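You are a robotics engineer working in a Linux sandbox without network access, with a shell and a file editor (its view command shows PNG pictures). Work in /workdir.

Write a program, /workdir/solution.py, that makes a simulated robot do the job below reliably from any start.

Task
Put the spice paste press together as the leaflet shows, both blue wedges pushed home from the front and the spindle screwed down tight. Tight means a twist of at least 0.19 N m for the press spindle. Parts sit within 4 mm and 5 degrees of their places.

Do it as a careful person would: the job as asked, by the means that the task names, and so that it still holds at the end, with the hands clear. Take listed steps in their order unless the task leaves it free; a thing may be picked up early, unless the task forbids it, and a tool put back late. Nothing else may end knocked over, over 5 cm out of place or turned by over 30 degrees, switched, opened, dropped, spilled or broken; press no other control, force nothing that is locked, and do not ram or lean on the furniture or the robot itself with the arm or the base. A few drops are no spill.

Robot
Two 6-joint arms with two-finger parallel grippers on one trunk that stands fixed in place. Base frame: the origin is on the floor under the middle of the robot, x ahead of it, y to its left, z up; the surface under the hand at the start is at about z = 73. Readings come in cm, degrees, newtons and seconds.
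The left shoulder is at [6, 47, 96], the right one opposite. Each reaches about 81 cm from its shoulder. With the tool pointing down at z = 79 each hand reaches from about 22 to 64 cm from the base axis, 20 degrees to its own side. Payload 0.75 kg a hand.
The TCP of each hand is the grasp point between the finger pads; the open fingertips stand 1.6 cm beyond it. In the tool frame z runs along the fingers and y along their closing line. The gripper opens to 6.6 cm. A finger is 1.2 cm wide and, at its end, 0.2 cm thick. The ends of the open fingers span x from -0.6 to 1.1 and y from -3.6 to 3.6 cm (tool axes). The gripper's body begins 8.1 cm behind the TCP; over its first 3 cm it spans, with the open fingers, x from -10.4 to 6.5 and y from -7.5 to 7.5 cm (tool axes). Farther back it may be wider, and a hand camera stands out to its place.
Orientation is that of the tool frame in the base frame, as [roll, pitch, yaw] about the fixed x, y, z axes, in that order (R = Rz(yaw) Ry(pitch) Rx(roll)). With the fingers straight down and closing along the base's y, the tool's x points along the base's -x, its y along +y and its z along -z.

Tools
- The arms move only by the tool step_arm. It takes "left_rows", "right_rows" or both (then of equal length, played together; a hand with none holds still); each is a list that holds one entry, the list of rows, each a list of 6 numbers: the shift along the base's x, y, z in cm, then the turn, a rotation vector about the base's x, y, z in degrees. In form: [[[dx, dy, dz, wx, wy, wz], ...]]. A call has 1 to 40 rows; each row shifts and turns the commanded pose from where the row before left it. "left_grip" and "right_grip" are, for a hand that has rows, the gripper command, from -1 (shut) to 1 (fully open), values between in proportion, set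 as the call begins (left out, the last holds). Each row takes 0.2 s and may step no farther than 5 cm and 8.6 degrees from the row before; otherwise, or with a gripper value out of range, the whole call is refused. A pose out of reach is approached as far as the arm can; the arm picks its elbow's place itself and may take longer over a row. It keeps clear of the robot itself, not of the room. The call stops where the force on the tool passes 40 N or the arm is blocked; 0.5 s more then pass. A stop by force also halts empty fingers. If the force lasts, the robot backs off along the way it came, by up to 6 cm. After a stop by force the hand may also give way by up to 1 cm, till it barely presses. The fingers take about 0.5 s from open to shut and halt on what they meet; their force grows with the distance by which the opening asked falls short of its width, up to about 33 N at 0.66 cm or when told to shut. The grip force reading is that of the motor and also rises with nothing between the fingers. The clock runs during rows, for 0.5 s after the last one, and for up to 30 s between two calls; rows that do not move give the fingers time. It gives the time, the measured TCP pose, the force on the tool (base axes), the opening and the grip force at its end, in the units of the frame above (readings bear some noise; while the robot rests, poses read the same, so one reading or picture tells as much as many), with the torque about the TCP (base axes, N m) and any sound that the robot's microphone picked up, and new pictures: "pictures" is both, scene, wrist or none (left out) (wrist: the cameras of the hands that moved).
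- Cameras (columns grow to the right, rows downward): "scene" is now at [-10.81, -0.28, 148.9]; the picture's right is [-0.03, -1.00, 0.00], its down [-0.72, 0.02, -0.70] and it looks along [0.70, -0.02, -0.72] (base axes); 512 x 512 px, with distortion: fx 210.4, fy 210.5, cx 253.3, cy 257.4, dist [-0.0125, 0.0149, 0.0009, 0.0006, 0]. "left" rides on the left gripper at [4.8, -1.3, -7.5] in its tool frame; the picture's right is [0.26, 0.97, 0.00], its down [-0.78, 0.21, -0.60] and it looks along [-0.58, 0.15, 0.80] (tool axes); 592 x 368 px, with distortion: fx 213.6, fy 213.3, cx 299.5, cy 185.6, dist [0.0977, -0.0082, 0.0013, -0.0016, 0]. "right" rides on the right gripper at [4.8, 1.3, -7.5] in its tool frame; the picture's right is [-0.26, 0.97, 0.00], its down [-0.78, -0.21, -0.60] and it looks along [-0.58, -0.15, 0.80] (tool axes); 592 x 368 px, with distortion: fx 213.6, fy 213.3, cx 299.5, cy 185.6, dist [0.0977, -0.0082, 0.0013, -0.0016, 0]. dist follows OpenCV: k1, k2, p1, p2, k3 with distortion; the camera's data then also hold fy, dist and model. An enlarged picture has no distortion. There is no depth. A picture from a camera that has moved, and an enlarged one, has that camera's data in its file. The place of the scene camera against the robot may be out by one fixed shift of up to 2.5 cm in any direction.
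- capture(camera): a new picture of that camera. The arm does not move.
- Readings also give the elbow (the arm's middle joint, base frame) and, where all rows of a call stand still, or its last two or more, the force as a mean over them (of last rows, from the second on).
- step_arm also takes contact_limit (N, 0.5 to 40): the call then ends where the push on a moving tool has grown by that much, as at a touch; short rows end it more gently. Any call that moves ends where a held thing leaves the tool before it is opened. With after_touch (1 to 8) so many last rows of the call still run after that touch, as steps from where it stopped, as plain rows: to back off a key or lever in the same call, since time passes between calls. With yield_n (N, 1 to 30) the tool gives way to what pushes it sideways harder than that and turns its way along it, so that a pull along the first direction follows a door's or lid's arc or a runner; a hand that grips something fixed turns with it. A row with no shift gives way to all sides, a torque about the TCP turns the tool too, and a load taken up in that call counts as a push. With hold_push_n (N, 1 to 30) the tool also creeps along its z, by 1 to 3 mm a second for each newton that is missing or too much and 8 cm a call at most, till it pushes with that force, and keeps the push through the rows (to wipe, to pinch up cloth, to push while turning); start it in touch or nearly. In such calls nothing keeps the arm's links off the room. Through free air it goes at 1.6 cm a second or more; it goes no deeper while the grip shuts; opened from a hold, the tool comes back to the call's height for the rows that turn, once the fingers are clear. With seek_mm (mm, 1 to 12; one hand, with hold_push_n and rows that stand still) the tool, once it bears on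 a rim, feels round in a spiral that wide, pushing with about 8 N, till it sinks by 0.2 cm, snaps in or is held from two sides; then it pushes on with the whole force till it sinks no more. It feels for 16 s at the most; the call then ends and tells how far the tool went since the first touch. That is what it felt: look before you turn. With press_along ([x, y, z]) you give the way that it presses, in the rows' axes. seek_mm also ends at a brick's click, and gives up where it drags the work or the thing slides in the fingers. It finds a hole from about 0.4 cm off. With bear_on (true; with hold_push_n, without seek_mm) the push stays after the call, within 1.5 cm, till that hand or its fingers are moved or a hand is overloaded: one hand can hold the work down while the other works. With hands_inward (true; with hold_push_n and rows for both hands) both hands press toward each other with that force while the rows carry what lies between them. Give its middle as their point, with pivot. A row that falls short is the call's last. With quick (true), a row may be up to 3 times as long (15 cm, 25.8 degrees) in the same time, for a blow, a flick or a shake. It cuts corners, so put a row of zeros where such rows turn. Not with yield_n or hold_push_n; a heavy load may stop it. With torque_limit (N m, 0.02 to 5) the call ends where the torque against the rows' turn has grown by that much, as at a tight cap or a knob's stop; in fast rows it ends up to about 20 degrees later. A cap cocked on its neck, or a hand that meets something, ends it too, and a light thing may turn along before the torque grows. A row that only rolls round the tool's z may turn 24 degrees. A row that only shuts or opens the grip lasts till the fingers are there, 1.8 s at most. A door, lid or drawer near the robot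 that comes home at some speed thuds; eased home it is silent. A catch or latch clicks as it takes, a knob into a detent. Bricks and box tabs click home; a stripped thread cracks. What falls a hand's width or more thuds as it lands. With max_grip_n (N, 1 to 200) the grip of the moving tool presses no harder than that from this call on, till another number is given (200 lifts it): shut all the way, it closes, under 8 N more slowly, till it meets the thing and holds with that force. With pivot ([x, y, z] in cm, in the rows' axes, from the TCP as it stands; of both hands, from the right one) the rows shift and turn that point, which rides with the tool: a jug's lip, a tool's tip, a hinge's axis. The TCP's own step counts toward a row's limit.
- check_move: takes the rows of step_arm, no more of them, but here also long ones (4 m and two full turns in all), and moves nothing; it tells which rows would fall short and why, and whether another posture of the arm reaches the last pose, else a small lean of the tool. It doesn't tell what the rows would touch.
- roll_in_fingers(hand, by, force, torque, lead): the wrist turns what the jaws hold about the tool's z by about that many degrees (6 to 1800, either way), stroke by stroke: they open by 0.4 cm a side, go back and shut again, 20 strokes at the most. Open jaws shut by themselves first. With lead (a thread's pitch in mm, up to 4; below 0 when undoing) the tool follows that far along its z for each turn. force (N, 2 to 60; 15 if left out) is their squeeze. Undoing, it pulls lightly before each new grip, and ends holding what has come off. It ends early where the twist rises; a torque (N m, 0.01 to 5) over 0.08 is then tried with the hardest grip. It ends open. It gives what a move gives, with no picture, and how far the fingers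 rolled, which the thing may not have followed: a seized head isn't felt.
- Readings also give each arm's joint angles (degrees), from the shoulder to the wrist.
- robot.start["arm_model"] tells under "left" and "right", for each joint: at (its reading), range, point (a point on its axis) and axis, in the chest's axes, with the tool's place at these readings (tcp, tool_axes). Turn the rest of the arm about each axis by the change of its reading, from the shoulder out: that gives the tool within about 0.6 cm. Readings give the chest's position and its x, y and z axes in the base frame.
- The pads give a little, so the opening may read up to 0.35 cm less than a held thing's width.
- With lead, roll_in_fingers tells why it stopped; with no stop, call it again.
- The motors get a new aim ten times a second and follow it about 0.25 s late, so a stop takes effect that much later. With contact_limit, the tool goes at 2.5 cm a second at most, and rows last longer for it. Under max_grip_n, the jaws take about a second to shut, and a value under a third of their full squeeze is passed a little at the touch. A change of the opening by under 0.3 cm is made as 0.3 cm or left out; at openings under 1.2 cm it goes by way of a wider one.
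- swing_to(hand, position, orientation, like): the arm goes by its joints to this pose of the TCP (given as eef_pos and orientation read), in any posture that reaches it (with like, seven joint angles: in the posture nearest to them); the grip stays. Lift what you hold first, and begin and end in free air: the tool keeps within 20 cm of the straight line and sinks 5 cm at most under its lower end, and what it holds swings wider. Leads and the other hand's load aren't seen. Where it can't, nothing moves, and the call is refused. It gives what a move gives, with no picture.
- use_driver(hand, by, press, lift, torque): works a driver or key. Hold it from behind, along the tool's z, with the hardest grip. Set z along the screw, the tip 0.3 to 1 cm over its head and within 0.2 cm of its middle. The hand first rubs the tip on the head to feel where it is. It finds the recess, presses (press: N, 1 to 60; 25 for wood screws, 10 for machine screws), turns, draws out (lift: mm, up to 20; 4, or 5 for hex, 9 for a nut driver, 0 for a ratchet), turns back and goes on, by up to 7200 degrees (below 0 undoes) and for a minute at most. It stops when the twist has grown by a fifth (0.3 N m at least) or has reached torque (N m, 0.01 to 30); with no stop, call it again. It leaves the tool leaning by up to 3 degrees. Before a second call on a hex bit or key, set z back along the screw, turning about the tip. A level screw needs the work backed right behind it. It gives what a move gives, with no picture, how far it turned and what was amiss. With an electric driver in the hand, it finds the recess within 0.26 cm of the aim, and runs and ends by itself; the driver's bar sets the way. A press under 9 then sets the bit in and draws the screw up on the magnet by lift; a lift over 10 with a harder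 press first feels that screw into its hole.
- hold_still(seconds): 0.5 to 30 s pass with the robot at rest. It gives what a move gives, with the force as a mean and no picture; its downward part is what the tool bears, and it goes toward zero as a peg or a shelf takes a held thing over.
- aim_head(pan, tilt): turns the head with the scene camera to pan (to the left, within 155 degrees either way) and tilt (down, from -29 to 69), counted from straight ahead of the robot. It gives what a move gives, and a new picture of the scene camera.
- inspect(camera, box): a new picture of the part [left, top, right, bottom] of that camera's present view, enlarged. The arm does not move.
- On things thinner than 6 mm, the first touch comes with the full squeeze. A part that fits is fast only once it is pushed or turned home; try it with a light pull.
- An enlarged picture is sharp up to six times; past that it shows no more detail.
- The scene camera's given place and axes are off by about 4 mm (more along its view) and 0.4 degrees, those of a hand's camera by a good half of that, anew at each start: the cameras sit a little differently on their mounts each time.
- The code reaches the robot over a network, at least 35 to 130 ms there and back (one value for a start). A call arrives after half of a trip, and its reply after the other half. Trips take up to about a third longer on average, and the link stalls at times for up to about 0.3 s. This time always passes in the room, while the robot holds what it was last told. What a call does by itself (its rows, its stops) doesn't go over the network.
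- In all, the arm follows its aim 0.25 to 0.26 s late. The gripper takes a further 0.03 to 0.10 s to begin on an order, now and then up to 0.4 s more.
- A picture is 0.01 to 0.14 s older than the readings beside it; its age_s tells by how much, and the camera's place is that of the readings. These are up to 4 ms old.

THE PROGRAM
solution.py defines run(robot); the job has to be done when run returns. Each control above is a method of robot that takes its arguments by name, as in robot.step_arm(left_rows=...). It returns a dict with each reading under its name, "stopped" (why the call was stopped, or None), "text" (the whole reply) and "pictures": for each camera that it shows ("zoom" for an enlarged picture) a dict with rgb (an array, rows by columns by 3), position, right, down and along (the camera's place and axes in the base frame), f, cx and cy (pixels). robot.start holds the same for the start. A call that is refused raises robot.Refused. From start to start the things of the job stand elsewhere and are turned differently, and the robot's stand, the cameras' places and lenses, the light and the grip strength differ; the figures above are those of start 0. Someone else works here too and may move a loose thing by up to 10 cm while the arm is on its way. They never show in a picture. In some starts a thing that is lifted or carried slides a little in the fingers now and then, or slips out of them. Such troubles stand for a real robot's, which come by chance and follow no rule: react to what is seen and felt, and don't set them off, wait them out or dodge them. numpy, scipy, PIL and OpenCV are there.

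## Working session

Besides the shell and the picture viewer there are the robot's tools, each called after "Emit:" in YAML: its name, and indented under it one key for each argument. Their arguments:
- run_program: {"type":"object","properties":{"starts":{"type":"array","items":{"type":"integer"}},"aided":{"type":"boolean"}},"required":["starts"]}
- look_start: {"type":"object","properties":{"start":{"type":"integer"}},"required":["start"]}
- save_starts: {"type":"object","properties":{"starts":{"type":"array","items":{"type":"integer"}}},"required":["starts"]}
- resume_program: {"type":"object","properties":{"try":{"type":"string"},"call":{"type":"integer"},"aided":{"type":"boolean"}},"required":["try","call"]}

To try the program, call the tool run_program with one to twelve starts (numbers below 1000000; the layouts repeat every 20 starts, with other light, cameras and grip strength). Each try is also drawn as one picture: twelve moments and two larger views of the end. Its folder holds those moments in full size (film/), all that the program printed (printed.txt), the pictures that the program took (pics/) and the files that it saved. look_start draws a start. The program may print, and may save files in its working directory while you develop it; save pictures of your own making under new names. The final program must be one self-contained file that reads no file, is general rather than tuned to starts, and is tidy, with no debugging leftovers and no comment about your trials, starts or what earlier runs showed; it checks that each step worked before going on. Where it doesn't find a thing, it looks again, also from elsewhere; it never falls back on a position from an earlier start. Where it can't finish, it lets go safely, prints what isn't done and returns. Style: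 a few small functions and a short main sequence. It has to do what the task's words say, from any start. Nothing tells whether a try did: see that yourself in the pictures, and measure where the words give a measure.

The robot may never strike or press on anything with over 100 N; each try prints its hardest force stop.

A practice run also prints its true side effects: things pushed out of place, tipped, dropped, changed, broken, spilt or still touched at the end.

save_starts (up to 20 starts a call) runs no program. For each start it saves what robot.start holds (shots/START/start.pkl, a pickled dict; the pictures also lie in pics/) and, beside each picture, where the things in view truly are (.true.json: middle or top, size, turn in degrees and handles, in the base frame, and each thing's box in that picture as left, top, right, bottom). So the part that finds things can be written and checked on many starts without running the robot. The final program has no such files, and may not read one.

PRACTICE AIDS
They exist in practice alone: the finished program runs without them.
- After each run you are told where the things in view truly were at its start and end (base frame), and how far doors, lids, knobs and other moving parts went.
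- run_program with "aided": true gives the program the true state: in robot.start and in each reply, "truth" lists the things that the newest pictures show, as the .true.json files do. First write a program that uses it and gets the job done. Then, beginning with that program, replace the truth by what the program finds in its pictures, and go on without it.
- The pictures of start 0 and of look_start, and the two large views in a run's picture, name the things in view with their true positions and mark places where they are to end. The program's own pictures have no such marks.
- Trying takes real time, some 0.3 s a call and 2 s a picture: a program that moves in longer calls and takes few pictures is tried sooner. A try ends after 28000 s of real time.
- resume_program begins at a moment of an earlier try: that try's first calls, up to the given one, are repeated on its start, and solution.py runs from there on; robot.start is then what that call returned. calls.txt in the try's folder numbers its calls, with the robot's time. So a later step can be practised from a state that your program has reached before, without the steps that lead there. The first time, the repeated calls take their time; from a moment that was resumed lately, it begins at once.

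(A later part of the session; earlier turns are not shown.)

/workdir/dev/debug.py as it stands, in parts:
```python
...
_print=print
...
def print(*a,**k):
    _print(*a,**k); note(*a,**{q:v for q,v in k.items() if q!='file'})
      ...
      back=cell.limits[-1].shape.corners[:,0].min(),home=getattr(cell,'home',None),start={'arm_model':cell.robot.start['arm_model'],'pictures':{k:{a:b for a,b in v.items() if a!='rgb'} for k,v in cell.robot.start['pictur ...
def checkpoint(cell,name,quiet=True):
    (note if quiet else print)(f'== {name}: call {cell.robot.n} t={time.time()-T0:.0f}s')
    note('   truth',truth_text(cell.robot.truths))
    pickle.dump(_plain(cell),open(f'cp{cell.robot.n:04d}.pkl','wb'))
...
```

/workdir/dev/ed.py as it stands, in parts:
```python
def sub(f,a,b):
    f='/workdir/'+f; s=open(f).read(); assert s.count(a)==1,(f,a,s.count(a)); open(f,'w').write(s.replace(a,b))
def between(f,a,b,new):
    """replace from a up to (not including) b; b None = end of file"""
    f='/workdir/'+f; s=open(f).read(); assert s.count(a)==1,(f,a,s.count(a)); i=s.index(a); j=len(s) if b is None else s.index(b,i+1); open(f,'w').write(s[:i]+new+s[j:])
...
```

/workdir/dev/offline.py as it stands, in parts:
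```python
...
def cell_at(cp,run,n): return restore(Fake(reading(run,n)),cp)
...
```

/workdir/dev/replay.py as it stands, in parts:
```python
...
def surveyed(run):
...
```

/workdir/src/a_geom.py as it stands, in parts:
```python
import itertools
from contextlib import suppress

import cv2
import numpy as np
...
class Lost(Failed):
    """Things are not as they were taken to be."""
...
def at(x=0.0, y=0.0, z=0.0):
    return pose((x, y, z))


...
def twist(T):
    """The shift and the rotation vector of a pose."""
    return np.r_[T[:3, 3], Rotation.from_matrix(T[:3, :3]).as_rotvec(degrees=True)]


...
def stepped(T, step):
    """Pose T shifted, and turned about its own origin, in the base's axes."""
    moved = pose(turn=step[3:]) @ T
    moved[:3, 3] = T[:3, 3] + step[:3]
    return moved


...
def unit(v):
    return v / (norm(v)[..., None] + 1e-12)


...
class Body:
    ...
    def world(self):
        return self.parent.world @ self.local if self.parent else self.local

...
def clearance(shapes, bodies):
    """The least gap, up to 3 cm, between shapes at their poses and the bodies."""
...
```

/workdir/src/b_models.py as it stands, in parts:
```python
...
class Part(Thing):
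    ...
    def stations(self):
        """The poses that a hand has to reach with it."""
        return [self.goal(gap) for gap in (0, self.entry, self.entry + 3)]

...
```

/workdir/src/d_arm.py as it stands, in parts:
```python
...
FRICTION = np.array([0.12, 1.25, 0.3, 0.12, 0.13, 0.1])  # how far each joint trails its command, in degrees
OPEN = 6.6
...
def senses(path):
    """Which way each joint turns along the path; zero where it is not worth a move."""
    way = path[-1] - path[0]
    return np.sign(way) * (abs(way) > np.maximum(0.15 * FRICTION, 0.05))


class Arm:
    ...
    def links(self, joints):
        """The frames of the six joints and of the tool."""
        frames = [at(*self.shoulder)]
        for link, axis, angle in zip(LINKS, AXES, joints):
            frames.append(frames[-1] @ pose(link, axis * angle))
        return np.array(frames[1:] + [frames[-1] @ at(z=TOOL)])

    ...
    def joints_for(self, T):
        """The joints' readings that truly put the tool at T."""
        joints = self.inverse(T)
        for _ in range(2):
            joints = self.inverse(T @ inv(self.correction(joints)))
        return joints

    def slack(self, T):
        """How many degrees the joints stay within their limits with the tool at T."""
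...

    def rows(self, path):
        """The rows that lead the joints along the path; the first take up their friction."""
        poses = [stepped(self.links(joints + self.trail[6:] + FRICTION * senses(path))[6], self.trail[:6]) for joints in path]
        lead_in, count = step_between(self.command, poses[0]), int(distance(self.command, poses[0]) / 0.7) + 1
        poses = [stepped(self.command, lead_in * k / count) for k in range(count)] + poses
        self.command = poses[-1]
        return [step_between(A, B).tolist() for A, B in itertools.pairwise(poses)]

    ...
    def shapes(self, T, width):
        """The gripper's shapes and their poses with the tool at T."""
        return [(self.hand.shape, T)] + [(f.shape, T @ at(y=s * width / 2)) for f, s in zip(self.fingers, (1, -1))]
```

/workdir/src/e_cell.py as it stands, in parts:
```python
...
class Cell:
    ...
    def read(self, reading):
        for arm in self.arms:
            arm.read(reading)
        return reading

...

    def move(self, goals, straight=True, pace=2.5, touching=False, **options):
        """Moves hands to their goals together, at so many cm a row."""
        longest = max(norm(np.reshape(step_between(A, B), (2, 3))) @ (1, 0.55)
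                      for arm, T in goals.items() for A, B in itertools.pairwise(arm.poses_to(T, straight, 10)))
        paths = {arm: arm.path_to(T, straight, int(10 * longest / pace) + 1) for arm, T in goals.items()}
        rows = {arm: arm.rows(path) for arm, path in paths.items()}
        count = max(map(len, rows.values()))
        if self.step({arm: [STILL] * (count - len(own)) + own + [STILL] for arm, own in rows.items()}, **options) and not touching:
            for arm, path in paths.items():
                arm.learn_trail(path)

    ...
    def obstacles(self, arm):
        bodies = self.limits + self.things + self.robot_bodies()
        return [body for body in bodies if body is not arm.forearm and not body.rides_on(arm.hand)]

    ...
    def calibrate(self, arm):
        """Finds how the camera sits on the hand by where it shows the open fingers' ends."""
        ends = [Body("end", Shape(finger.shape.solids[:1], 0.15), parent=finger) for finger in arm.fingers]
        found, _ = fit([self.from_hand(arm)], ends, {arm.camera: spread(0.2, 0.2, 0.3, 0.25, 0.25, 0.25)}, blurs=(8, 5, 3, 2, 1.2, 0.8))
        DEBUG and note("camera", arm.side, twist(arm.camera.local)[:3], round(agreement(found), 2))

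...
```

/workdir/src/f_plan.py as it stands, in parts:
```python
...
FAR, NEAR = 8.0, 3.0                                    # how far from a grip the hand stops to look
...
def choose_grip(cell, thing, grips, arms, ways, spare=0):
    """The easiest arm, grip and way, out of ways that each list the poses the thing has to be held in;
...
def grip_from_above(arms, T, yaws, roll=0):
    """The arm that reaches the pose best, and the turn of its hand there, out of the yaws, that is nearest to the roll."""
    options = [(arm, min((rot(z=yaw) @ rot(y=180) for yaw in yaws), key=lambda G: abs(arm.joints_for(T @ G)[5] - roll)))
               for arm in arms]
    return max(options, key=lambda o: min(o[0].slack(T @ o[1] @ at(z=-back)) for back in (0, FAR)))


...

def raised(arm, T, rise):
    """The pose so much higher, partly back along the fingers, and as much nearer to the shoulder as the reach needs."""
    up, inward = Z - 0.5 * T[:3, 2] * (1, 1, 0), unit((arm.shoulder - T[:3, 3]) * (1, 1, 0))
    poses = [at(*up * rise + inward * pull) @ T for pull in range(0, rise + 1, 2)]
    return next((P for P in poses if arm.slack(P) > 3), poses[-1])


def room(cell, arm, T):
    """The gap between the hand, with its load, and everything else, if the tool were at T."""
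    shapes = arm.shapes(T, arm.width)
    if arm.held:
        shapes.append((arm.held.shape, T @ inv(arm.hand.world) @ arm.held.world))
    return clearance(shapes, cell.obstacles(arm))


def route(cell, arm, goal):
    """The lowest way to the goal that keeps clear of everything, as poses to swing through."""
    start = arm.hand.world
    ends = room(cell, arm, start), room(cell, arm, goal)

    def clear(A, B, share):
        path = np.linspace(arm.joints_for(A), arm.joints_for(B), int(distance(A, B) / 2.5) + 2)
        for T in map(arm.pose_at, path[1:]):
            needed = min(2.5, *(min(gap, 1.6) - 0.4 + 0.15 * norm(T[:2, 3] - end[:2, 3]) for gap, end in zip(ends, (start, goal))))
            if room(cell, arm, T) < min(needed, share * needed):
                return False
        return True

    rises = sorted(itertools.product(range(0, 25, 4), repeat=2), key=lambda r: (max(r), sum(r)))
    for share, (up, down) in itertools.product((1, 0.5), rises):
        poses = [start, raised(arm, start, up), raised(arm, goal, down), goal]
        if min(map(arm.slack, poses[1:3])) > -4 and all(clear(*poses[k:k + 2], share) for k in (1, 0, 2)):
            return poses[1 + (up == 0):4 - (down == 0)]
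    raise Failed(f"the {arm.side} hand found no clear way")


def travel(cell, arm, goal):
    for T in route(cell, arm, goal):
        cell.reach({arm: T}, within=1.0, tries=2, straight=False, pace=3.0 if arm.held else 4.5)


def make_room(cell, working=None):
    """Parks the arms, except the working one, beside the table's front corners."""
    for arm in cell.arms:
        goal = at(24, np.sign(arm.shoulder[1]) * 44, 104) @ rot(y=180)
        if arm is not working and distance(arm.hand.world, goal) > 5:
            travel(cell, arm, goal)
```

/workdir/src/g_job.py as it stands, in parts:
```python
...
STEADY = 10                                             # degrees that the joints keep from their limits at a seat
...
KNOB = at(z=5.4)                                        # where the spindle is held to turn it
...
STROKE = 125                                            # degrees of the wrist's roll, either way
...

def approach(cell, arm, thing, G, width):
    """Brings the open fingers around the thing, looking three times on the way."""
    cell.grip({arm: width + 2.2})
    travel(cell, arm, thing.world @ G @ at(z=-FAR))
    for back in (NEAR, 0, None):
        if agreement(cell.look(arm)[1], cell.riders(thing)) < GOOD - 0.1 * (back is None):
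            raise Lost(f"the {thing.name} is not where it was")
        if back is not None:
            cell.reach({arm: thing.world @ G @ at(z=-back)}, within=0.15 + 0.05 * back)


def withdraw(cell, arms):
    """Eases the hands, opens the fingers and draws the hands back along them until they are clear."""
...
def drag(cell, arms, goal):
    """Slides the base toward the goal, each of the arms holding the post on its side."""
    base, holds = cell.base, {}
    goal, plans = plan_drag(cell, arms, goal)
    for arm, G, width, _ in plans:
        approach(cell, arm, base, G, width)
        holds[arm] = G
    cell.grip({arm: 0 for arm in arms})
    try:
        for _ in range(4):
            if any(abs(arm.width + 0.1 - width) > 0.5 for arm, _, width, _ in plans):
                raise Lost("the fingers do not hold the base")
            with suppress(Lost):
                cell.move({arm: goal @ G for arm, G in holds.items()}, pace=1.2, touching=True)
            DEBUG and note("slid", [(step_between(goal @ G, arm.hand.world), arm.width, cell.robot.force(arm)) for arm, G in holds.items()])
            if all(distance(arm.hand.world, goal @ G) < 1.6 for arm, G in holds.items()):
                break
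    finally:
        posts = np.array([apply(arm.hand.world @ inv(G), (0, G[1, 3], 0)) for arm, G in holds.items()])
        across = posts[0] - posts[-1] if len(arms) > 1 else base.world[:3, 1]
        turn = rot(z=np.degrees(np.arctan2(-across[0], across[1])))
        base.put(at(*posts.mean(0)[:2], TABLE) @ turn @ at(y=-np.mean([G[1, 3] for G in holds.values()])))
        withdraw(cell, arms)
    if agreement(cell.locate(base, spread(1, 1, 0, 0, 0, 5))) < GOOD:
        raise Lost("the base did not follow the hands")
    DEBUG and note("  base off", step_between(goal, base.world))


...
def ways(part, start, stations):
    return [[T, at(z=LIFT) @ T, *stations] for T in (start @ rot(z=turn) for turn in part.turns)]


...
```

```bash
cd /workdir; cat dev/lib.py dev/build.py dev/ed.py dev/plan.py dev/replay.py; cat dev/planall.sh; cat > /tmp/r1.py <<'E'
exec(open('/workdir/dev/offline.py').read())
import sys
run,cp,k=sys.argv[1],sys.argv[2],int(sys.argv[3])
n=int(cp)
cell=cell_at(f'/workdir/runs/{run}/cp{cp}.pkl',run,10000)
part=cell.parts[k]
print(part.name,twist(part.world), 'home',twist(cell.home))
arm,G,width,way=choose_grip(cell, part, part.grips, cell.arms, ways(part, part.world, part.stations()), STEADY)
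goal=way[0]@G@at(z=-FAR)
print('hand',twist(arm.hand.world),arm.width,'goal',twist(goal))
def rooms(T):
    r=[(round(clearance(arm.shapes(T,arm.width),[b]),1),b.name) for b in cell.obstacles(arm)]
    return [x for x in sorted(r)[:3] if x[0]<3]
print(rooms(arm.hand.world),rooms(goal))
for rise in range(0,25,4):
    T=raised(arm,goal,rise); print(rise,T[:3,3],round(arm.slack(T)),rooms(T))
E
python3 /tmp/r1.py 036_start32 0231 4;python3 /tmp/r1.py 036_start30 0516 8
```

```text
import sys,pickle,json,time,glob,os
sys.path.insert(0,'/workdir/dev')
for f in sorted(glob.glob('/workdir/src/*.py')): exec(compile(open(f).read(),f,'exec'))
from mont import mont
np.set_printoptions(precision=2,suppress=True,linewidth=170)
exec(open('/workdir/dev/draw.py').read())
import glob,sys,re
src=''.join(open(f).read() for f in sorted(glob.glob('/workdir/src/*.py')))
if len(sys.argv)>1:
    src+='\n\n'+open('/workdir/dev/draw.py').read()+open('/workdir/dev/debug.py').read()+open(sys.argv[1]).read()
else:
    src=re.sub(r'^ *DEBUG and .*\n','',src,flags=re.M)
open('/workdir/solution.py','w').write(src); compile(src,'s','exec'); print(len(src.split('\n')),'lines')
def sub(f,a,b):
    f='/workdir/'+f; s=open(f).read(); assert s.count(a)==1,(f,a,s.count(a)); open(f,'w').write(s.replace(a,b))
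def between(f,a,b,new):
    """replace from a up to (not including) b; b None = end of file"""
    f='/workdir/'+f; s=open(f).read(); assert s.count(a)==1,(f,a,s.count(a)); i=s.index(a); j=len(s) if b is None else s.index(b,i+1); open(f,'w').write(s[:i]+new+s[j:])
A,B,C,D,E,F,G=('src/'+n+'.py' for n in 'a_geom b_models c_see d_arm e_cell f_plan g_job'.split())
exec(open('/workdir/dev/replay.py').read())
def plan_all(cell):
    home=cell.base.world; base=cell.base
    global drag
    def drag(cell,arms,goal):
        t=time.time(); end,plans=plan_drag(cell,arms,goal); print('  drag',[a.side for a in arms],twist(end),round(time.time()-t,1)); base.put(end)
    slide_base(cell,WORKPLACE)
    for part in cell.parts:
        t=time.time()
        seats=[part.goal(g) for g in (0,part.entry,part.entry+3)]
        p=choose_grip(cell,part,part.grips,cell.arms,ways(part,part.world,seats),STEADY)
        if not p:
            for spot in free_spots(cell,part):
                p=choose_grip(cell,part,part.rough_grips,cell.arms,ways(part,part.world,[spot]))
                if p and choose_grip(cell,part,part.grips,cell.arms,ways(part,spot,seats),STEADY): print('  via',twist(spot)); break
            else: print('NO WAY',part.name,twist(part.world))
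        print('   ',round(time.time()-t,1))
        part.put(part.goal(),part.host)
    slide_base(cell,home)
if __name__=='__main__':
    plan_all(surveyed(sys.argv[1]))
# offline survey from a run's pictures
exec(open('/workdir/dev/offline.py').read())
class Canned:
    Refused=Exception
    def __init__(s,run):
        s.dir=f'/workdir/runs/{run}/pics/'
        fs=sorted(glob.glob(s.dir+'*.png'),key=lambda f:int(os.path.basename(f).split('_')[0]))
        s.zooms=[f for f in fs if 'zoom' in f]; s.scenes=[f for f in fs if 'scene' in f]; s.fs=fs
        s.start=pickle.load(open('/workdir/shots/0/start.pkl','rb')); s.n=0
    def aim_head(s,**k): return {**s.start,'pictures':{'scene':loadpic(s.scenes[1] if os.path.basename(s.scenes[0]).startswith('000') else s.scenes[0])}}
    def inspect(s,**k): return {'pictures':{'zoom':loadpic(s.zooms.pop(0))}}
def surveyed(run):
    cell=Cell(Canned(run))
    for a in cell.arms: a.read({a.side+'_eef_pos':[24,44*np.sign(a.shoulder[1]),104],a.side+'_orientation':[180,0,180],a.side+'_width':6.6,a.side+'_wrist_torque':[0,0,0]})
    cell.read=lambda r:r
    keep=cell.overview
    def ov(n): cell.pic=keep(n); return cell.pic
    cell.overview=ov
    try: cell.survey()
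    except Lost as e: print(e)
    print()
    return cell
cd /workdir; (for r in 035_start2{0,1,2,3,4,5,6,7,8,9} 032_start1{0,1,2,3,4,5,6,7,8,9}; do echo $r; done) | xargs -P2 -I{} sh -c 'OMP_NUM_THREADS=1 python3 dev/plan.py {} > /tmp/pl/{}.txt 2>&1'; grep "NO WAY\|Error\|Failed" /tmp/pl/* | cut -c9-120
red block [ 50.   -31.82  73.8    0.    -0.   -89.77] home [52.59  1.44 73.   -0.   -0.    0.25]
grip red block right at [ 0.   -0.35  4.55] x [0.   0.99 0.13] z [ 0.    0.13 -0.99] q [18. 42. 80.  3. 67. 19.] [ 63.  54.  52.   5.  70. 153.] cost 1.69
hand [  36.35    4.97   86.01 -120.09  117.42   15.96] 3.4 goal [  51.39  -31.81   86.29    0.34 -172.5     0.02]
[(np.float64(2.8), 'red block')] [(np.float64(1.0), 'towel rail')]
0 [ 51.39 -31.81  86.29] 31 [(np.float64(1.0), 'towel rail')]
4 [ 51.65 -31.81  90.29] 33 [(np.float64(-1.6), 'towel rail')]
8 [ 51.91 -31.81  94.29] 29 [(np.float64(-1.7), 'towel rail')]
12 [ 52.17 -31.81  98.29] 21 [(np.float64(1.2), 'towel rail')]
16 [ 52.43 -31.81 102.29] 12 []
20 [ 50.8  -32.44 106.29] 7 []
24 [ 47.26 -33.71 110.29] 4 []
beam [ 58.65 -24.77  73.8   -0.    -0.    -2.5 ] home [53.76  6.25 73.   -0.   -0.   -0.24]
grip beam right at [ 0.   -0.35  2.25] x [0.   0.99 0.13] z [ 0.    0.13 -0.99] q [ 21.  55.  60.  10.  64. 116.] [ 61.  45.  58.   6.  71. 155.] cost 1.73
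hand [  33.37    3.46   91.76 -121.36  129.93    3.5 ] 6.2 goal [  58.59  -26.16   83.99 -126.14 -120.76   -8.27]
[] [(np.float64(2.2), 'towel rail')]
0 [ 58.59 -26.16  83.99] 21 [(np.float64(2.2), 'towel rail')]
4 [ 58.58 -26.42  87.99] 24 [(np.float64(2.0), 'towel rail')]
8 [ 58.57 -26.68  91.99] 26 [(np.float64(-1.8), 'towel rail')]
12 [ 58.56 -26.94  95.99] 21 [(np.float64(-1.8), 'towel rail')]
16 [ 58.54 -27.2   99.99] 10 [(np.float64(-0.1), 'towel rail')]
20 [ 56.67 -28.2  103.99] 12 [(np.float64(2.3), 'towel rail')]
24 [ 54.8  -29.2  107.99] 10 []
```

```bash
cd /workdir; for s in 31 33 34 36 37 38; do echo == $s; awk '/== squared/{f=1} f' runs/036_start$s/log.txt | grep -v "look@\|truth\|File\|^    \^\|~~" | cut -c1-330 | head -14; done
```

```text
== 31
== squared: call 805 t=1816s
grip base left at [0.   9.87 4.92] x [ 0.    0.38 -0.92] z [ 0.   -0.92 -0.38] q [ -30.   42.  122. -111.   61.  165.] [-18.  65.  61. -80.  64. 122.] cost 4.19
grip base right at [ 0.   -9.87  5.62] x [ 0.   -0.38 -0.92] z [ 0.    0.92 -0.38] q [  36.   41.  121.  127.   57. -161.] [  20.   65.   59.   87.   60. -115.] cost 4.55
slid [(array([-0.56, -0.11,  0.05, -0.04,  0.32, -1.29]), 2.58, array([-24.1,  13.4,  15. ])), (array([-0.38,  0.38, -0.09,  0.66, -0.01,  0.97]), 2.58, array([-23.4, -11.8,  11.9]))]
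  base off [-0.49  0.19 -0.    0.    0.    1.3 ]
== back: call 838 t=1932s
real time 1943 {'step_arm': 1525, 'capture': 121, 'aim_head': 1, 'inspect': 76}
== 33
== squared: call 871 t=1996s
grip base right at [ 0.   -9.87  4.92] x [ 0.   -0.38 -0.92] z [ 0.    0.92 -0.38] q [  36.   43.  120.  120.   58. -160.] [  30.   42.  125.  115.   61. -163.] cost 3.92
slid [(array([-0.5 ,  0.84,  0.1 ,  0.19, -0.45,  0.88]), 2.59, array([  6.7,  19.8, -14.7]))]
  base off [-0.48  0.74 -0.   -0.    0.   -0.14]
grip base left at [0.   9.87 4.92] x [ 0.    0.38 -0.92] z [ 0.   -0.92 -0.38] q [ -38.   44.  116. -112.   58.  159.] [-27.  61.  70. -83.  58. 124.] cost 3.86
grip base right at [ 0.   -9.87  4.92] x [ 0.   -0.38 -0.92] z [ 0.    0.92 -0.38] q [  32.   42.  125.  117.   61. -163.] [  19.   56.   81.   88.   61. -130.] cost 3.95
   !! call 914 step_arm ['stops so far: 1, the hardest at 40 N', 'stopped in row 5 (right hand): the force on the tool passed its limit at 40 N (the readings are from after the stop); the commanded pose is now the measured one']
slid [(array([-17.24,   0.29,   0.21,  -0.14,   0.02,  -2.07]), 2.59, array([ 14.4, -12.2,  -0.9])), (array([-17.49,   0.89,   0.1 ,   0.53,  -0.32,   0.82]), 2.59, array([14.1,  9.1, -1.3]))]
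   !! call 915 step_arm ['stops so far: 2, the hardest at 45 N', 'stopped in row 6 (right hand): the force on the tool passed its limit at 45 N (the readings are from after the stop); the commanded pose is now the measured one']
slid [(array([-16.69,   0.12,   0.11,  -0.82,  -0.49,  -6.46]), 2.48, array([ 9.1, -3.5,  0.8])), (array([-16.86,   1.12,   0.07,   0.5 ,  -0.56,   3.08]), 2.59, array([10. ,  7.9,  0.2]))]
   !! call 916 step_arm ['stops so far: 3, the hardest at 45 N', 'stopped in row 5 (left hand): the force on the tool passed its limit at 40 N (the readings are from after the stop); the commanded pose is now the measured one']
slid [(array([-16.1 ,   0.15,   0.09,  -1.5 ,  -0.49,  -8.66]), 2.45, array([ 8.3, -3.2, -0.7])), (array([-16.42,   1.2 ,   0.1 ,   0.29,  -0.54,   3.59]), 2.59, array([ 6.1,  1.4, -0.2]))]
   !! call 917 step_arm ['stops so far: 4, the hardest at 45 N', 'stopped in row 5 (left hand): the force on the tool passed its limit at 40 N (the readings are from after the stop); the commanded pose is now the measured one']
slid [(array([-15.34,   0.22,   0.05,  -2.14,  -0.2 , -10.01]), 2.48, array([ 7.4, -2.6,  0.5])), (array([-15.88,   1.32,   0.09,   0.51,  -0.33,   3.85]), 2.55, array([6.8, 1.9, 0.5]))]
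== 34
== squared: call 816 t=1888s
grip base left at [0.   9.87 4.92] x [ 0.    0.38 -0.92] z [ 0.   -0.92 -0.38] q [ -31.   41.  125. -120.   61.  168.] [-16.  65.  62. -85.  64. 122.] cost 4.41
grip base left at [0.   9.87 4.92] x [ 0.    0.38 -0.92] z [ 0.   -0.92 -0.38] q [ -31.   41.  125. -120.   61.  168.] [-18.  57.  79. -92.  61. 133.] cost 4.41
grip base right at [ 0.   -9.87  4.92] x [ 0.   -0.38 -0.92] z [ 0.    0.92 -0.38] q [  37.   43.  119.  118.   60. -164.] [  24.   61.   71.   86.   61. -127.] cost 4.06
   !! call 841 step_arm ['stops so far: 1, the hardest at 40 N', 'stopped in row 5 (right hand): the force on the tool passed its limit at 40 N (the readings are from after the stop); the commanded pose is now the measured one']
slid [(array([-18.42,  -0.54,   0.12,   0.42,   0.09,  -1.83]), 2.58, array([14.6, -7.4, -0.1])), (array([-18.51,  -0.17,   0.11,   0.02,  -0.37,   1.12]), 2.58, array([14.7, 11.6, -0.8]))]
   !! call 842 step_arm ['stops so far: 2, the hardest at 47 N', 'stopped in row 6 (right hand): the force on the tool passed its limit at 47 N (the readings are from after the stop); the commanded pose is now the measured one']
slid [(array([-18.  ,  -0.63,   0.08,  -0.71,   0.02,  -6.43]), 2.58, array([ 4.7, -1.4,  0.5])), (array([-17.73,   0.04,   0.07,  -0.07,  -0.52,   3.83]), 2.58, array([ 8.2,  5.9, -0.8]))]
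   !! call 843 step_arm ['stops so far: 3, the hardest at 47 N', 'stopped in row 6 (left hand): the force on the tool passed its limit at 40 N (the readings are from after the stop); the commanded pose is now the measured one']
slid [(array([-16.72,  -0.7 ,   0.06,  -1.89,  -0.27,  -8.76]), 2.46, array([16.8, -8.6, -1.6])), (array([-17.02,   0.24,   0.08,   0.17,  -0.49,   4.37]), 2.58, array([10.3,  7.5,  0. ]))]
   !! call 844 step_arm ['stops so far: 4, the hardest at 47 N', 'stopped in row 6 (right hand): the force on the tool passed its limit at 45 N (the readings are from after the stop); the commanded pose is now the measured one']
slid [(array([-16.68,  -0.66,   0.03,  -2.62,   0.41, -11.43]), 2.52, array([0.3, 2.5, 2.3])), (array([-16.96,   0.3 ,   0.05,  -0.09,  -0.4 ,   6.19]), 2.58, array([ 1.5, -2.1,  1.6]))]
  base off [-16.83  -0.1   -0.    -0.     0.    -1.31]
grip base left at [0.   9.87 4.92] x [ 0.    0.38 -0.92] z [ 0.   -0.92 -0.38] q [ -27.   43.  118. -114.   61.  163.] [-16.  65.  62. -86.  64. 123.] cost 4.24
== 36
== squared: call 873 t=1964s
grip base left at [0.   9.87 4.92] x [ 0.    0.38 -0.92] z [ 0.   -0.92 -0.38] q [ -29.   40.  126. -115.   61.  166.] [-19.  56.  80. -89.  61. 132.] cost 4.35
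grip base right at [ 0.   -9.87  4.92] x [ 0.   -0.38 -0.92] z [ 0.    0.92 -0.38] q [  42.   42.  121.  122.   56. -164.] [  26.   59.   76.   86.   56. -127.] cost 3.97
slid [(array([-0.77, -0.01, -0.28,  0.63,  0.35, -1.26]), 2.59, array([-25.6,  14.2,  15.5])), (array([-0.95,  0.49, -0.19,  0.24,  0.24,  1.93]), 2.59, array([-25.5, -15.3,  14.6]))]
  base off [-0.88  0.28 -0.    0.   -0.   -1.25]
== back: call 902 t=2045s
real time 2060 {'step_arm': 1592, 'capture': 124, 'aim_head': 2, 'inspect': 81}
== 37
== squared: call 812 t=1836s
grip base left at [0.   9.87 4.92] x [ 0.    0.38 -0.92] z [ 0.   -0.92 -0.38] q [ -28.   42.  122. -115.   60.  166.] [-17.  64.  63. -85.  62. 124.] cost 4.37
grip base right at [ 0.   -9.87  4.92] x [ 0.   -0.38 -0.92] z [ 0.    0.92 -0.38] q [  38.   44.  116.  117.   55. -160.] [  23.   67.   57.   80.   59. -116.] cost 4.36
   !! call 836 step_arm ['stops so far: 1, the hardest at 40 N', 'stopped in row 5 (right hand): the force on the tool passed its limit at 40 N (the readings are from after the stop); the commanded pose is now the measured one']
slid [(array([-21.72,   0.06,   0.09,  -0.57,  -0.37,  -0.95]), 2.6, array([ 9. , -2.5, -2.1])), (array([-21.7 ,   0.17,  -0.07,   0.36,  -0.4 ,   0.73]), 2.6, array([ 9.9,  6.6, -0.2]))]
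   !! call 837 step_arm ['stops so far: 2, the hardest at 44 N', 'stopped in row 6 (left hand): the force on the tool passed its limit at 44 N (the readings are from after the stop); the commanded pose is now the measured one']
slid [(array([-20.82,  -0.1 ,   0.08,  -1.56,  -0.5 ,  -4.33]), 2.52, array([11.9, -6.3, -4.6])), (array([-20.57,   0.14,  -0.05,   0.49,  -0.62,   0.42]), 2.6, array([13.7,  9. , -0.4]))]
   !! call 838 step_arm ['stops so far: 3, the hardest at 44 N', 'stopped in row 6 (left hand): the force on the tool passed its limit at 40 N (the readings are from after the stop); the commanded pose is now the measured one']
slid [(array([-19.67,  -0.06,   0.06,  -2.33,  -0.45,  -7.07]), 2.48, array([14.4, -5.3, -5. ])), (array([-19.64,   0.23,  -0.09,   0.26,  -0.21,   1.34]), 2.6, array([10. ,  7.8, -0.1]))]
   !! call 839 step_arm ['stops so far: 4, the hardest at 44 N', 'stopped in row 6 (left hand): the force on the tool passed its limit at 40 N (the readings are from after the stop); the commanded pose is now the measured one']
slid [(array([-18.95,   0.03,   0.04,  -2.95,   0.02,  -9.52]), 2.48, array([ 9.5, -4.3, -4.2])), (array([-19.17,   0.25,  -0.06,   0.37,  -0.25,   1.27]), 2.6, array([6.2, 2.2, 0.5]))]
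  base off [-19.09   0.5   -0.     0.    -0.    -1.06]
grip base left at [0.   9.87 4.92] x [ 0.    0.38 -0.92] z [ 0.   -0.92 -0.38] q [ -25.   44.  115. -108.   59.  160.] [-17.  64.  63. -85.  62. 124.] cost 4.27
grip base right at [ 0.   -9.87  4.92] x [ 0.   -0.38 -0.92] z [ 0.    0.92 -0.38] q [  36.   46.  110.  112.   54. -154.] [  23.   67.   57.   80.   59. -115.] cost 4.44
== 38
== squared: call 891 t=1923s
grip base left at [0.   9.87 4.92] x [ 0.    0.38 -0.92] z [ 0.   -0.92 -0.38] q [ -31.   42.  122. -107.   61.  165.] [-21.  58.  78. -83.  61. 132.] cost 3.97
grip base right at [ 0.   -9.87  4.92] x [ 0.   -0.38 -0.92] z [ 0.    0.92 -0.38] q [  36.   43.  117.  122.   59. -165.] [  23.   60.   71.   90.   61. -130.] cost 4.24
   !! call 917 step_arm ['stops so far: 1, the hardest at 40 N', 'stopped in row 6 (left hand): the force on the tool passed its limit at 40 N (the readings are from after the stop); the commanded pose is now the measured one']
slid [(array([-17.11,   0.25,   0.11,  -0.27,  -0.04,  -2.32]), 2.58, array([15.4, -8.2, -1.7])), (array([-17.57,   0.74,   0.08,   0.52,  -0.17,   1.23]), 2.58, array([11.6,  7.5, -0.9]))]
   !! call 918 step_arm ['stops so far: 2, the hardest at 48 N', 'stopped in row 6 (left hand): the force on the tool passed its limit at 48 N (the readings are from after the stop); the commanded pose is now the measured one']
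slid [(array([-16.98,   0.12,   0.05,  -0.95,   0.12,  -8.45]), 2.58, array([-24.6,  21.9,  21.4])), (array([-17.46,   0.94,   0.01,   0.21,  -0.35,   3.25]), 2.58, array([ 1.7, -2.7,  3.5]))]
   !! call 919 step_arm ['stops so far: 3, the hardest at 48 N', 'stopped in row 5 (left hand): the force on the tool passed its limit at 40 N (the readings are from after the stop); the commanded pose is now the measured one']
slid [(array([-16.25,   0.09,   0.06,  -2.09,  -0.14,  -9.45]), 2.48, array([12.2, -5.1,  0.1])), (array([-16.87,   1.1 ,   0.09,   0.32,  -0.49,   2.73]), 2.58, array([ 9.4,  6.5, -0.6]))]
   !! call 920 step_arm ['stops so far: 4, the hardest at 48 N', 'stopped in row 6 (left hand): the force on the tool passed its limit at 40 N (the readings are from after the stop); the commanded pose is now the measured one']
slid [(array([-15.14,   0.19,   0.04,  -3.14,  -0.2 , -10.74]), 2.48, array([13.8, -7.4, -0.9])), (array([-16.24,   1.19,   0.09,   0.17,   0.02,   3.  ]), 2.56, array([ 6.5,  4.8, -1.1]))]
  base off [-15.7    3.8   -0.     0.    -0.    -2.54]
grip base right at [ 0.   -9.87  4.92] x [ 0.   -0.38 -0.92] z [ 0.    0.92 -0.38] q [  38.   46.  108.  122.   55. -159.] [  33.   44.  113.  119.   58. -162.] cost 3.87
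slid [(array([-0.84,  0.86, -0.04,  0.11,  0.04,  1.04]), 2.58, array([  8.8,  17.2, -16.3]))]
```

```bash
cd /workdir; grep -H "left the\|slipped out\|no longer\|leaves\|thud" runs/0{28,3?}_start*/log.txt | cut -c1-260 | head -30
```

```text
runs/028_start0/log.txt:   !! call 55 step_arm ['stopped in row 10 (left hand): the held thing left the tool; the commanded pose is now the measured one']
runs/028_start0/log.txt:Looking again: stopped in row 10 (left hand): the held thing left the tool
runs/028_start1/log.txt:   !! call 1407 step_arm ['stops so far: 2, the hardest at 40 N', 'stopped in row 9 (left hand): the held thing left the tool; the commanded pose is now the measured one']
runs/028_start1/log.txt:Looking again: stopped in row 9 (left hand): the held thing left the tool
runs/028_start3/log.txt:wedge:6    !! call 1171 step_arm ['heard: thud']
runs/028_start4/log.txt:   !! call 712 step_arm ['stopped in row 7 (right hand): the held thing left the tool; the commanded pose is now the measured one']
runs/028_start4/log.txt:Looking again: stopped in row 7 (right hand): the held thing left the tool
runs/028_start5/log.txt:   !! call 35 step_arm ['stopped in row 14 (left hand): the held thing left the tool; the commanded pose is now the measured one']
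runs/028_start5/log.txt:Looking again: stopped in row 14 (left hand): the held thing left the tool
runs/033_start13/log.txt:   !! call 34 step_arm ['stopped in row 17 (right hand): the held thing left the tool; the commanded pose is now the measured one']
runs/033_start13/log.txt:Looking again: stopped in row 17 (right hand): the held thing left the tool
runs/033_start13/log.txt:   !! call 244 step_arm ['stopped in row 8 (right hand): the held thing left the tool; the commanded pose is now the measured one']
runs/033_start13/log.txt:Looking again: stopped in row 8 (right hand): the held thing left the tool
runs/033_start9/log.txt:wedge:5    !! call 302 step_arm ['heard: thud']
runs/033_start9/log.txt:   !! call 480 step_arm ['stopped in row 31 (left hand): the held thing left the tool; the commanded pose is now the measured one']
runs/033_start9/log.txt:stopped in row 31 (left hand): the held thing left the tool [-1.29 -1.14  2.24  3.3  -1.74 89.24] [-0.16, -0.19, -0.02]
runs/035_start24/log.txt:   !! call 192 step_arm ['stopped in row 8 (right hand): the held thing left the tool; the commanded pose is now the measured one']
runs/035_start24/log.txt:Looking again: stopped in row 8 (right hand): the held thing left the tool
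runs/035_start27/log.txt:   !! call 492 step_arm ['stopped in row 3 (right hand): the held thing left the tool; the commanded pose is now the measured one']
runs/035_start27/log.txt:Looking again: stopped in row 3 (right hand): the held thing left the tool
runs/036_start30/log.txt:   !! call 297 step_arm ['stopped in row 7 (right hand): the held thing left the tool; the commanded pose is now the measured one']
runs/036_start30/log.txt:Looking again: stopped in row 7 (right hand): the held thing left the tool
runs/036_start30/log.txt:   !! call 436 step_arm ['stopped in row 8 (right hand): the held thing left the tool; the commanded pose is now the measured one']
runs/036_start30/log.txt:Looking again: stopped in row 8 (right hand): the held thing left the tool
runs/036_start36/log.txt:   !! call 224 step_arm ['stopped in row 9 (right hand): the held thing left the tool; the commanded pose is now the measured one']
runs/036_start36/log.txt:Looking again: stopped in row 9 (right hand): the held thing left the tool
runs/036_start36/log.txt:   !! call 344 step_arm ['stopped in row 11 (right hand): the held thing left the tool; the commanded pose is now the measured one']
runs/036_start36/log.txt:Looking again: stopped in row 11 (right hand): the held thing left the tool
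```

```bash
cd /workdir; cat > /tmp/s1.py <<'E'
import pickle,numpy as np
np.set_printoptions(precision=1,suppress=True)
for run,n in (('028_start0',55),('028_start4',712),('035_start24',192),('035_start27',492),('036_start30',297),('036_start30',436),('036_start36',224),('036_start36',344)):
    try: calls=pickle.load(open(f'/workdir/runs/{run}/calls.pkl','rb'))[0]
    except Exception as e: print(run,e); continue
    side='left' if 'left hand' in [c for c in calls if c[0]==n][0][3]['stopped'] else 'right'
    g=max(c[0] for c in calls if c[0]<n and c[2].get(side+'_grip')==-1)
    print(run,side)
    for k,name,a,r in calls:
        if g<=k<=n and name=='step_arm' and side+'_rows' in a: print('   ',k,round(r['time'],1),r[side+'_eef_pos'],r[side+'_width'],len(a[side+'_rows'][0]))
E
python3 /tmp/s1.py | awk '{print}' | cut -c1-90 | head -70
```

```text
028_start0 left
    51 93.9 [59.27, 34.72, 76.73] 0.72 1
    52 95.9 [59.12, 34.72, 81.01] 0.72 7
    54 97.6 [59.16, 34.69, 84.97] 0.72 4
    55 100.4 [49.41, 14.95, 91.19] 0.0 20
028_start4 right
    592 695.6 [40.33, -33.35, 75.7] 2.5 1
    593 697.3 [40.29, -33.33, 80.21] 2.5 6
    595 699.1 [40.2, -33.3, 84.42] 2.5 4
    596 703.1 [33.9, 1.27, 95.73] 2.5 17
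    597 704.3 [34.35, 1.08, 96.14] 2.5 3
    598 706.0 [35.03, 2.85, 92.82] 2.5 5
    601 707.9 [35.32, 2.41, 92.49] 2.5 3
    602 709.2 [34.94, 2.57, 93.18] 2.5 4
    603 710.5 [35.38, 2.57, 92.81] 2.5 3
    604 711.6 [34.95, 2.62, 92.77] 2.5 3
    605 712.8 [35.36, 2.35, 92.99] 2.5 3
    608 714.6 [34.89, 2.6, 92.77] 2.5 4
    609 715.8 [35.36, 2.53, 92.62] 2.5 3
    610 717.0 [34.91, 2.58, 93.01] 2.5 3
    611 718.1 [35.51, 2.82, 93.81] 2.5 3
    612 719.6 [34.83, 2.55, 93.1] 2.5 4
    615 721.2 [35.46, 2.67, 93.01] 2.5 3
    616 722.4 [34.92, 2.65, 93.19] 2.5 3
    617 723.5 [35.52, 2.54, 92.99] 2.5 3
    618 724.7 [34.91, 2.71, 92.88] 2.5 3
    619 725.9 [35.43, 2.47, 94.25] 2.5 3
    622 728.1 [34.92, 2.78, 89.75] 2.5 5
    623 729.3 [35.33, 2.46, 90.63] 2.5 3
    624 730.5 [34.98, 2.64, 90.24] 2.5 3
    625 731.6 [35.23, 2.43, 90.21] 2.5 3
    626 732.8 [35.01, 2.69, 90.9] 2.5 3
    629 735.2 [35.13, 2.48, 87.46] 2.5 5
    630 736.3 [35.01, 2.61, 88.16] 2.5 3
    631 737.5 [35.45, 2.55, 88.17] 2.5 3
    632 738.7 [34.88, 2.48, 87.62] 2.5 3
    633 739.8 [35.14, 2.79, 87.93] 2.5 3
    636 741.4 [35.27, 2.63, 88.13] 2.5 3
    637 742.6 [34.87, 2.44, 87.29] 2.5 3
    638 743.8 [35.37, 2.63, 87.67] 2.5 3
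    639 744.9 [34.92, 2.63, 87.58] 2.5 3
    640 746.1 [35.28, 2.66, 87.84] 2.5 3
    643 747.6 [35.04, 2.65, 86.84] 2.5 3
    644 748.8 [35.1, 2.48, 86.9] 2.5 3
    645 750.0 [35.12, 2.73, 86.92] 2.5 3
    646 751.1 [34.9, 2.45, 86.49] 2.5 3
    647 752.3 [35.16, 2.61, 87.55] 2.5 3
    650 754.1 [35.2, 2.7, 87.5] 2.5 4
    651 755.2 [35.11, 2.61, 87.12] 2.5 3
    652 756.4 [35.15, 2.78, 87.32] 2.5 3
    653 757.6 [35.05, 2.63, 86.47] 2.5 3
    654 758.8 [35.22, 2.59, 87.36] 2.5 3
    657 760.3 [35.0, 2.67, 86.86] 2.5 3
    658 761.5 [35.17, 2.68, 87.38] 2.5 3
    659 762.7 [35.13, 2.87, 87.03] 2.5 3
    660 763.8 [35.19, 2.59, 86.96] 2.5 3
    661 765.0 [35.01, 2.71, 86.97] 2.5 3
    664 766.7 [35.08, 2.52, 86.75] 2.5 3
    665 767.9 [35.07, 2.67, 86.92] 2.5 3
    666 769.0 [35.23, 2.78, 86.8] 2.5 3
    667 770.2 [34.99, 2.78, 87.14] 2.5 3
    668 771.4 [35.3, 2.89, 87.48] 2.5 3
    671 773.8 [35.24, 2.69, 86.75] 2.52 7
    674 775.7 [34.97, 2.58, 86.63] 2.5 4
    675 776.9 [35.07, 2.58, 86.68] 2.5 3
    676 778.2 [35.12, 2.68, 86.49] 2.5 4
    677 779.4 [35.17, 2.65, 87.09] 2.5 3
    678 780.6 [35.21, 2.64, 86.74] 2.5 3
    681 782.1 [35.16, 2.72, 87.25] 2.5 3
    682 783.3 [35.17, 2.73, 86.87] 2.5 3
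```

```bash
cd /workdir; sed -i "s/('028_start0',55),('028_start4',712),('035_start24',192),('035_start27',492),/('035_start24',192),/" /tmp/s1.py; python3 /tmp/s1.py | cut -c1-90 | head -40; python3 - <<'E'
import glob
print(open('/workdir/runs/036_start36/printed.txt').read()[:1500])
E
ls runs/036_start36 | grep -v "^look\|^cp"
```

```text
035_start24 right
    191 293.6 [54.26, -18.01, 78.41] 1.09 1
    192 296.1 [54.37, -17.98, 82.84] 0.0 8
036_start30 right
    296 404.6 [48.94, -20.2, 78.15] 1.1 1
    297 407.4 [48.89, -20.24, 82.55] 0.0 7
036_start30 right
    435 592.6 [33.06, -25.68, 75.64] 2.54 1
    436 595.3 [33.13, -25.53, 80.38] 0.0 8
036_start36 right
    223 301.8 [49.43, -15.36, 78.58] 1.1 1
    224 304.8 [49.46, -15.45, 83.14] 0.0 9
036_start36 right
    340 440.5 [49.55, -23.33, 78.21] 1.1 1
    341 442.8 [49.47, -23.51, 82.55] 1.1 9
    343 444.6 [49.46, -23.57, 86.56] 1.1 4
    344 447.7 [47.42, -17.73, 87.38] 0.0 32
mould:1 long :1 short:2 Looking again: stopped in row 9 (right hand): the held thing left the tool
== lost: call 224 t=547s
gone: red block
red b:1 red b:1 Looking again: stopped in row 11 (right hand): the held thing left the tool
== lost: call 344 t=767s
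gone: black block
black:1 black:1 press:1 beam:1 wedge:1 pinch 3.54 wedge:1 pinch 3.54 spind:1 tight True -0.69 -0.70 pinch 3.54 pinch 3.54 
calls.pkl
calls.txt
film
film.png
log.txt
pics
printed.txt
solution.py
```

```bash
cd /workdir; cp -r src /tmp/src_036; cat > /tmp/e.py <<'E'
exec(open('/workdir/dev/ed.py').read())
between(F,'def raised(arm, T, rise):','def room(','''def raised(arm, T, rise):
    """Poses so much higher, partly back along the fingers and ever nearer to the shoulder; those in easy reach first."""
    up, inward = Z - 0.5 * T[:3, 2] * (1, 1, 0), unit((arm.shoulder - T[:3, 3]) * (1, 1, 0))
    poses = [at(*up * rise + inward * pull) @ T for pull in range(0, 2 * rise + 1, 2)]
    return sorted((P for P in poses if arm.slack(P) > -4), key=lambda P: -min(arm.slack(P), 3))


''')
between(F,'    rises = sorted(itertools.product(range(0, 25, 4)','def travel(','''    @cache
    def above(end, rise, share):
        T = (start, goal)[end]
        return next((P for P in raised(arm, T, rise) if clear(T, P, share)), None) if rise else T

    rises = sorted(itertools.product(range(0, 25, 4), repeat=2), key=lambda r: (max(r), sum(r)))
    for share, (up, down) in itertools.product((1, 0.5), rises):
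        A, B = above(0, up, share), above(1, down, share)
        if A is not None and B is not None and clear(A, B, share):
            return [A, B, goal][up == 0:3 - (down == 0)]
    raise Lost(f"the {arm.side} hand found no clear way")


''')
sub(A,'from contextlib import suppress\n','from contextlib import suppress\nfrom functools import cache\n')
sub(G,'cell.move({arm: goal @ G for arm, G in holds.items()}, pace=1.2, touching=True)','cell.move({arm: at(z=0.4) @ goal @ G for arm, G in holds.items()}, pace=0.6, touching=True)')
E
python3 /tmp/e.py; grep -n "slide\|holds" src/g_job.py | head -20
```

```text
38:    """The farthest pose toward the goal that the arms can slide the base to in one grip, and their plans."""
58:    base, holds = cell.base, {}
62:        holds[arm] = G
69:                cell.move({arm: at(z=0.4) @ goal @ G for arm, G in holds.items()}, pace=0.6, touching=True)
70:            DEBUG and note("slid", [(step_between(goal @ G, arm.hand.world), arm.width, cell.robot.force(arm)) for arm, G in holds.items()])
71:            if all(distance(arm.hand.world, goal @ G) < 1.6 for arm, G in holds.items()):
74:        posts = np.array([apply(arm.hand.world @ inv(G), (0, G[1, 3], 0)) for arm, G in holds.items()])
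77:        base.put(at(*posts.mean(0)[:2], TABLE) @ turn @ at(y=-np.mean([G[1, 3] for G in holds.values()])))
84:def slide_base(cell, goal):
299:        slide_base(cell, WORKPLACE)
```

```bash
cd /workdir; cat > /tmp/e.py <<'E'
exec(open('/workdir/dev/ed.py').read())
sub(G,'cell.move({arm: at(z=0.4) @ goal @ G for arm, G in holds.items()}, pace=0.6, touching=True)','cell.move({arm: goal @ G for arm, G in holds.items()}, pace=0.6, touching=True, lift=0.4)')
sub(E,'''touching=False, **options):
        """Moves hands to their goals together, at so many cm a row."""''','''touching=False, lift=0.0, **options):
        """Moves hands to their goals together, at so many cm a row. A lift makes them bear some of a load's weight."""''')
sub(E,'arm.rows(path) for','arm.rows(path, lift) for')
sub(D,'''    def rows(self, path):
        """The rows that lead the joints along the path; the first take up their friction."""
        poses = [stepped(self.links(joints + self.trail[6:] + FRICTION * senses(path))[6], self.trail[:6]) for joints in path]
''','''    def rows(self, path, lift):
        """The rows that lead the joints along the path, or so much higher; the first take up their friction."""
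        ahead = self.trail[6:] + FRICTION * senses(path)
        poses = [at(z=lift) @ stepped(self.links(joints + ahead)[6], self.trail[:6]) for joints in path]
''')
E
python3 /tmp/e.py; cat > dev/dry.py <<'E'
# kinematic dry run of the whole job: hands go exactly where they are told; pictures always agree
exec(open('/workdir/dev/replay.py').read())
QUIET=lambda *a,**k:None
def dry(cell):
    g=globals()
    def put(arm,q=None,width=None):
        T=arm.links(arm.joints if q is None else q)[6]
        arm.read({arm.side+'_eef_pos':T[:3,3],arm.side+'_orientation':Rotation.from_matrix(T[:3,:3]).as_euler('xyz',degrees=True),arm.side+'_width':arm.width if width is None else width,arm.side+'_wrist_torque':[0,0,0]})
    def move(goals,straight=True,**k):
        for arm,T in goals.items():
            if arm.slack(T)<-5: _print('   BEYOND',arm.side,twist(T),round(arm.slack(T)),traceback.extract_stack()[-3].name)
            put(arm,arm.joints_for(T))
    def grip(ws):
        for arm,w in ws.items(): put(arm,width=min(w,OPEN) if w>0 else getattr(arm,'want',3.6)-0.1)
    cell.move,cell.grip=move,grip
    cell.look=lambda *a,**k:([],[]); cell.locate=lambda *a,**k:[]; cell.review=QUIET
    cell.robot.force=lambda a:0; cell.robot.truths={}
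    g['agreement']=lambda *a:1.0; g['checkpoint']=QUIET
    if 'real_approach' not in g: g['real_approach']=approach
    def appr(cell,arm,thing,G,width): arm.want=width if width<OPEN else 3.65; real_approach(cell,arm,thing,G,width)
    g['approach']=appr
    def tight(cell,spindle):
        arm,G=grip_from_above(cell.arms,spindle.goal()@KNOB,np.add(spindle.turns,90),-STROKE)
        make_room(cell,arm); approach(cell,arm,spindle,KNOB@G,OPEN); withdraw(cell,[arm])
    g['tighten']=tight
    g['note']=QUIET; g['print']=lambda *a,**k:_print(*a,**k) if 'Look' in str(a[0]) else None
def whole(cell):
    dry(cell); home=cell.base.world
    for step,arg in [(mount,p) for p in cell.parts]+[(tighten,cell.parts[-1])]+[(mount,p) for p in cell.parts[-3:-1]]+[(slide_base,home)]:
        t=time.time()
        try: step(cell,arg)
        except Failed as e: _print('FAIL',getattr(arg,'name','home'),e); return
        if time.time()-t>25: _print('   slow',getattr(arg,'name','home'),round(time.time()-t))
    make_room(cell); _print('ok')
if __name__=='__main__': whole(surveyed(sys.argv[1]))
E
cat > dev/dryall.sh <<'E'
cd /workdir; mkdir -p /tmp/pl; (for r in 035_start2{0,1,2,3,4,5,6,7,8,9} 036_start3{0,1,2,3,4,5,6,7,8,9}; do echo $r; done) | xargs -P2 -I{} sh -c 'OMP_NUM_THREADS=1 python3 dev/dry.py {} > /tmp/pl/{}.txt 2>&1'; for f in /tmp/pl/03[56]*; do echo $(basename $f) $(tail -n +2 $f | cut -c1-150); done
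E
time OMP_NUM_THREADS=1 python3 dev/dry.py 036_start32 2>&1 | tail -20
```

```text
base 1.18 board 1.38 board 1.29 mould 1.2 spind 1.28 beam 1.31 red b 1.2 red b 1.15 black 1.33 black 1.29 wedge 1.4 wedge 1.34 press 1.07 long  1.05 short 1.11 
ok
real	0m35.234s
user	0m34.684s
sys	0m0.464s
```

```bash
cd /workdir
rm -f /tmp/pl/*; time bash dev/dryall.sh
```

```text
035_start20.txt ok
035_start21.txt ok
035_start22.txt FAIL red block the right hand found no clear way
035_start23.txt ok
035_start24.txt ok
035_start25.txt ok
035_start26.txt ok
035_start27.txt ok
035_start28.txt ok
035_start29.txt ok
036_start30.txt ok
036_start31.txt ok
036_start32.txt ok
036_start33.txt ok
036_start34.txt ok
036_start35.txt FAIL red block the right hand found no clear way
036_start36.txt ok
036_start37.txt ok
036_start38.txt ok
036_start39.txt ok
real	5m52.384s
user	11m27.581s
sys	0m9.233s
```

```bash
cd /workdir; cat > /tmp/r2.py <<'E'
__name__='x'
exec(open('/workdir/dev/dry.py').read())
cell=surveyed(sys.argv[1])
rr=route
def route(cell,arm,goal):
    try: return rr(cell,arm,goal)
    except Lost:
        def rooms(T):
            r=[(float(round(clearance(arm.shapes(T,arm.width),[b]),1)),b.name) for b in cell.obstacles(arm)]
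            return [x for x in sorted(r)[:3] if x[0]<3]
        _print('hand',twist(arm.hand.world),arm.held,'goal',twist(goal),cell.limits[2].world[:3,3])
        _print(rooms(arm.hand.world),rooms(goal))
        for rise in (4,8,12,16):
            for T in raised(arm,goal,rise)[::2]: _print(rise,T[:3,3],round(arm.slack(T)),rooms(T))
        raise
whole(cell)
E
for r in 035_start22 036_start35; do OMP_NUM_THREADS=1 python3 /tmp/r2.py $r | tail -n +2 | head -24 > /tmp/$r.txt & done; wait; cat /tmp/035_start22.txt; head -8 /tmp/036_start35.txt
```

```text
hand [  36.3     4.99   85.62 -119.27  119.27   15.7 ] None goal [  50.13  -32.04   86.29    5.61 -172.41    0.37] [51.57  1.97 73.  ]
[(2.5, 'red block')] [(1.0, 'towel rail')]
4 [ 50.39 -32.02  90.29] 37 [(-1.6, 'towel rail')]
4 [ 46.6  -33.31  90.29] 44 [(2.1, 'towel rail')]
4 [ 42.82 -34.59  90.29] 50 []
8 [ 50.65 -32.01  94.29] 34 [(-1.7, 'towel rail')]
8 [ 46.86 -33.29  94.29] 39 [(1.9, 'towel rail')]
8 [ 43.08 -34.57  94.29] 43 []
8 [ 39.29 -35.86  94.29] 46 []
8 [ 35.5  -37.14  94.29] 48 []
12 [ 50.91 -31.99  98.29] 27 [(1.2, 'towel rail')]
12 [ 47.13 -33.27  98.29] 32 [(2.1, 'towel rail')]
12 [ 43.34 -34.56  98.29] 36 []
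12 [ 39.55 -35.84  98.29] 39 []
12 [ 35.76 -37.12  98.29] 40 []
12 [ 31.97 -38.41  98.29] 41 []
12 [ 28.18 -39.69  98.29] 41 []
16 [ 51.17 -31.97 102.29] 19 []
16 [ 47.39 -33.26 102.29] 25 []
16 [ 43.6  -34.54 102.29] 28 []
16 [ 39.81 -35.82 102.29] 31 []
16 [ 36.02 -37.11 102.29] 33 []
16 [ 32.23 -38.39 102.29] 33 []
16 [ 28.44 -39.67 102.29] 33 []
hand [  36.3     4.99   85.62 -119.27  119.27   15.7 ] None goal [  50.07  -31.16   86.29    0.54 -172.5     0.04] [51.25  2.13 73.  ]
[(2.5, 'red block')] [(1.0, 'towel rail')]
4 [ 50.33 -31.16  90.29] 37 [(-1.7, 'towel rail')]
4 [ 46.57 -32.51  90.29] 44 [(2.0, 'towel rail')]
4 [ 42.8  -33.86  90.29] 50 []
8 [ 50.59 -31.16  94.29] 34 [(-1.7, 'towel rail')]
8 [ 46.83 -32.51  94.29] 39 [(1.8, 'towel rail')]
8 [ 43.07 -33.86  94.29] 43 []
```

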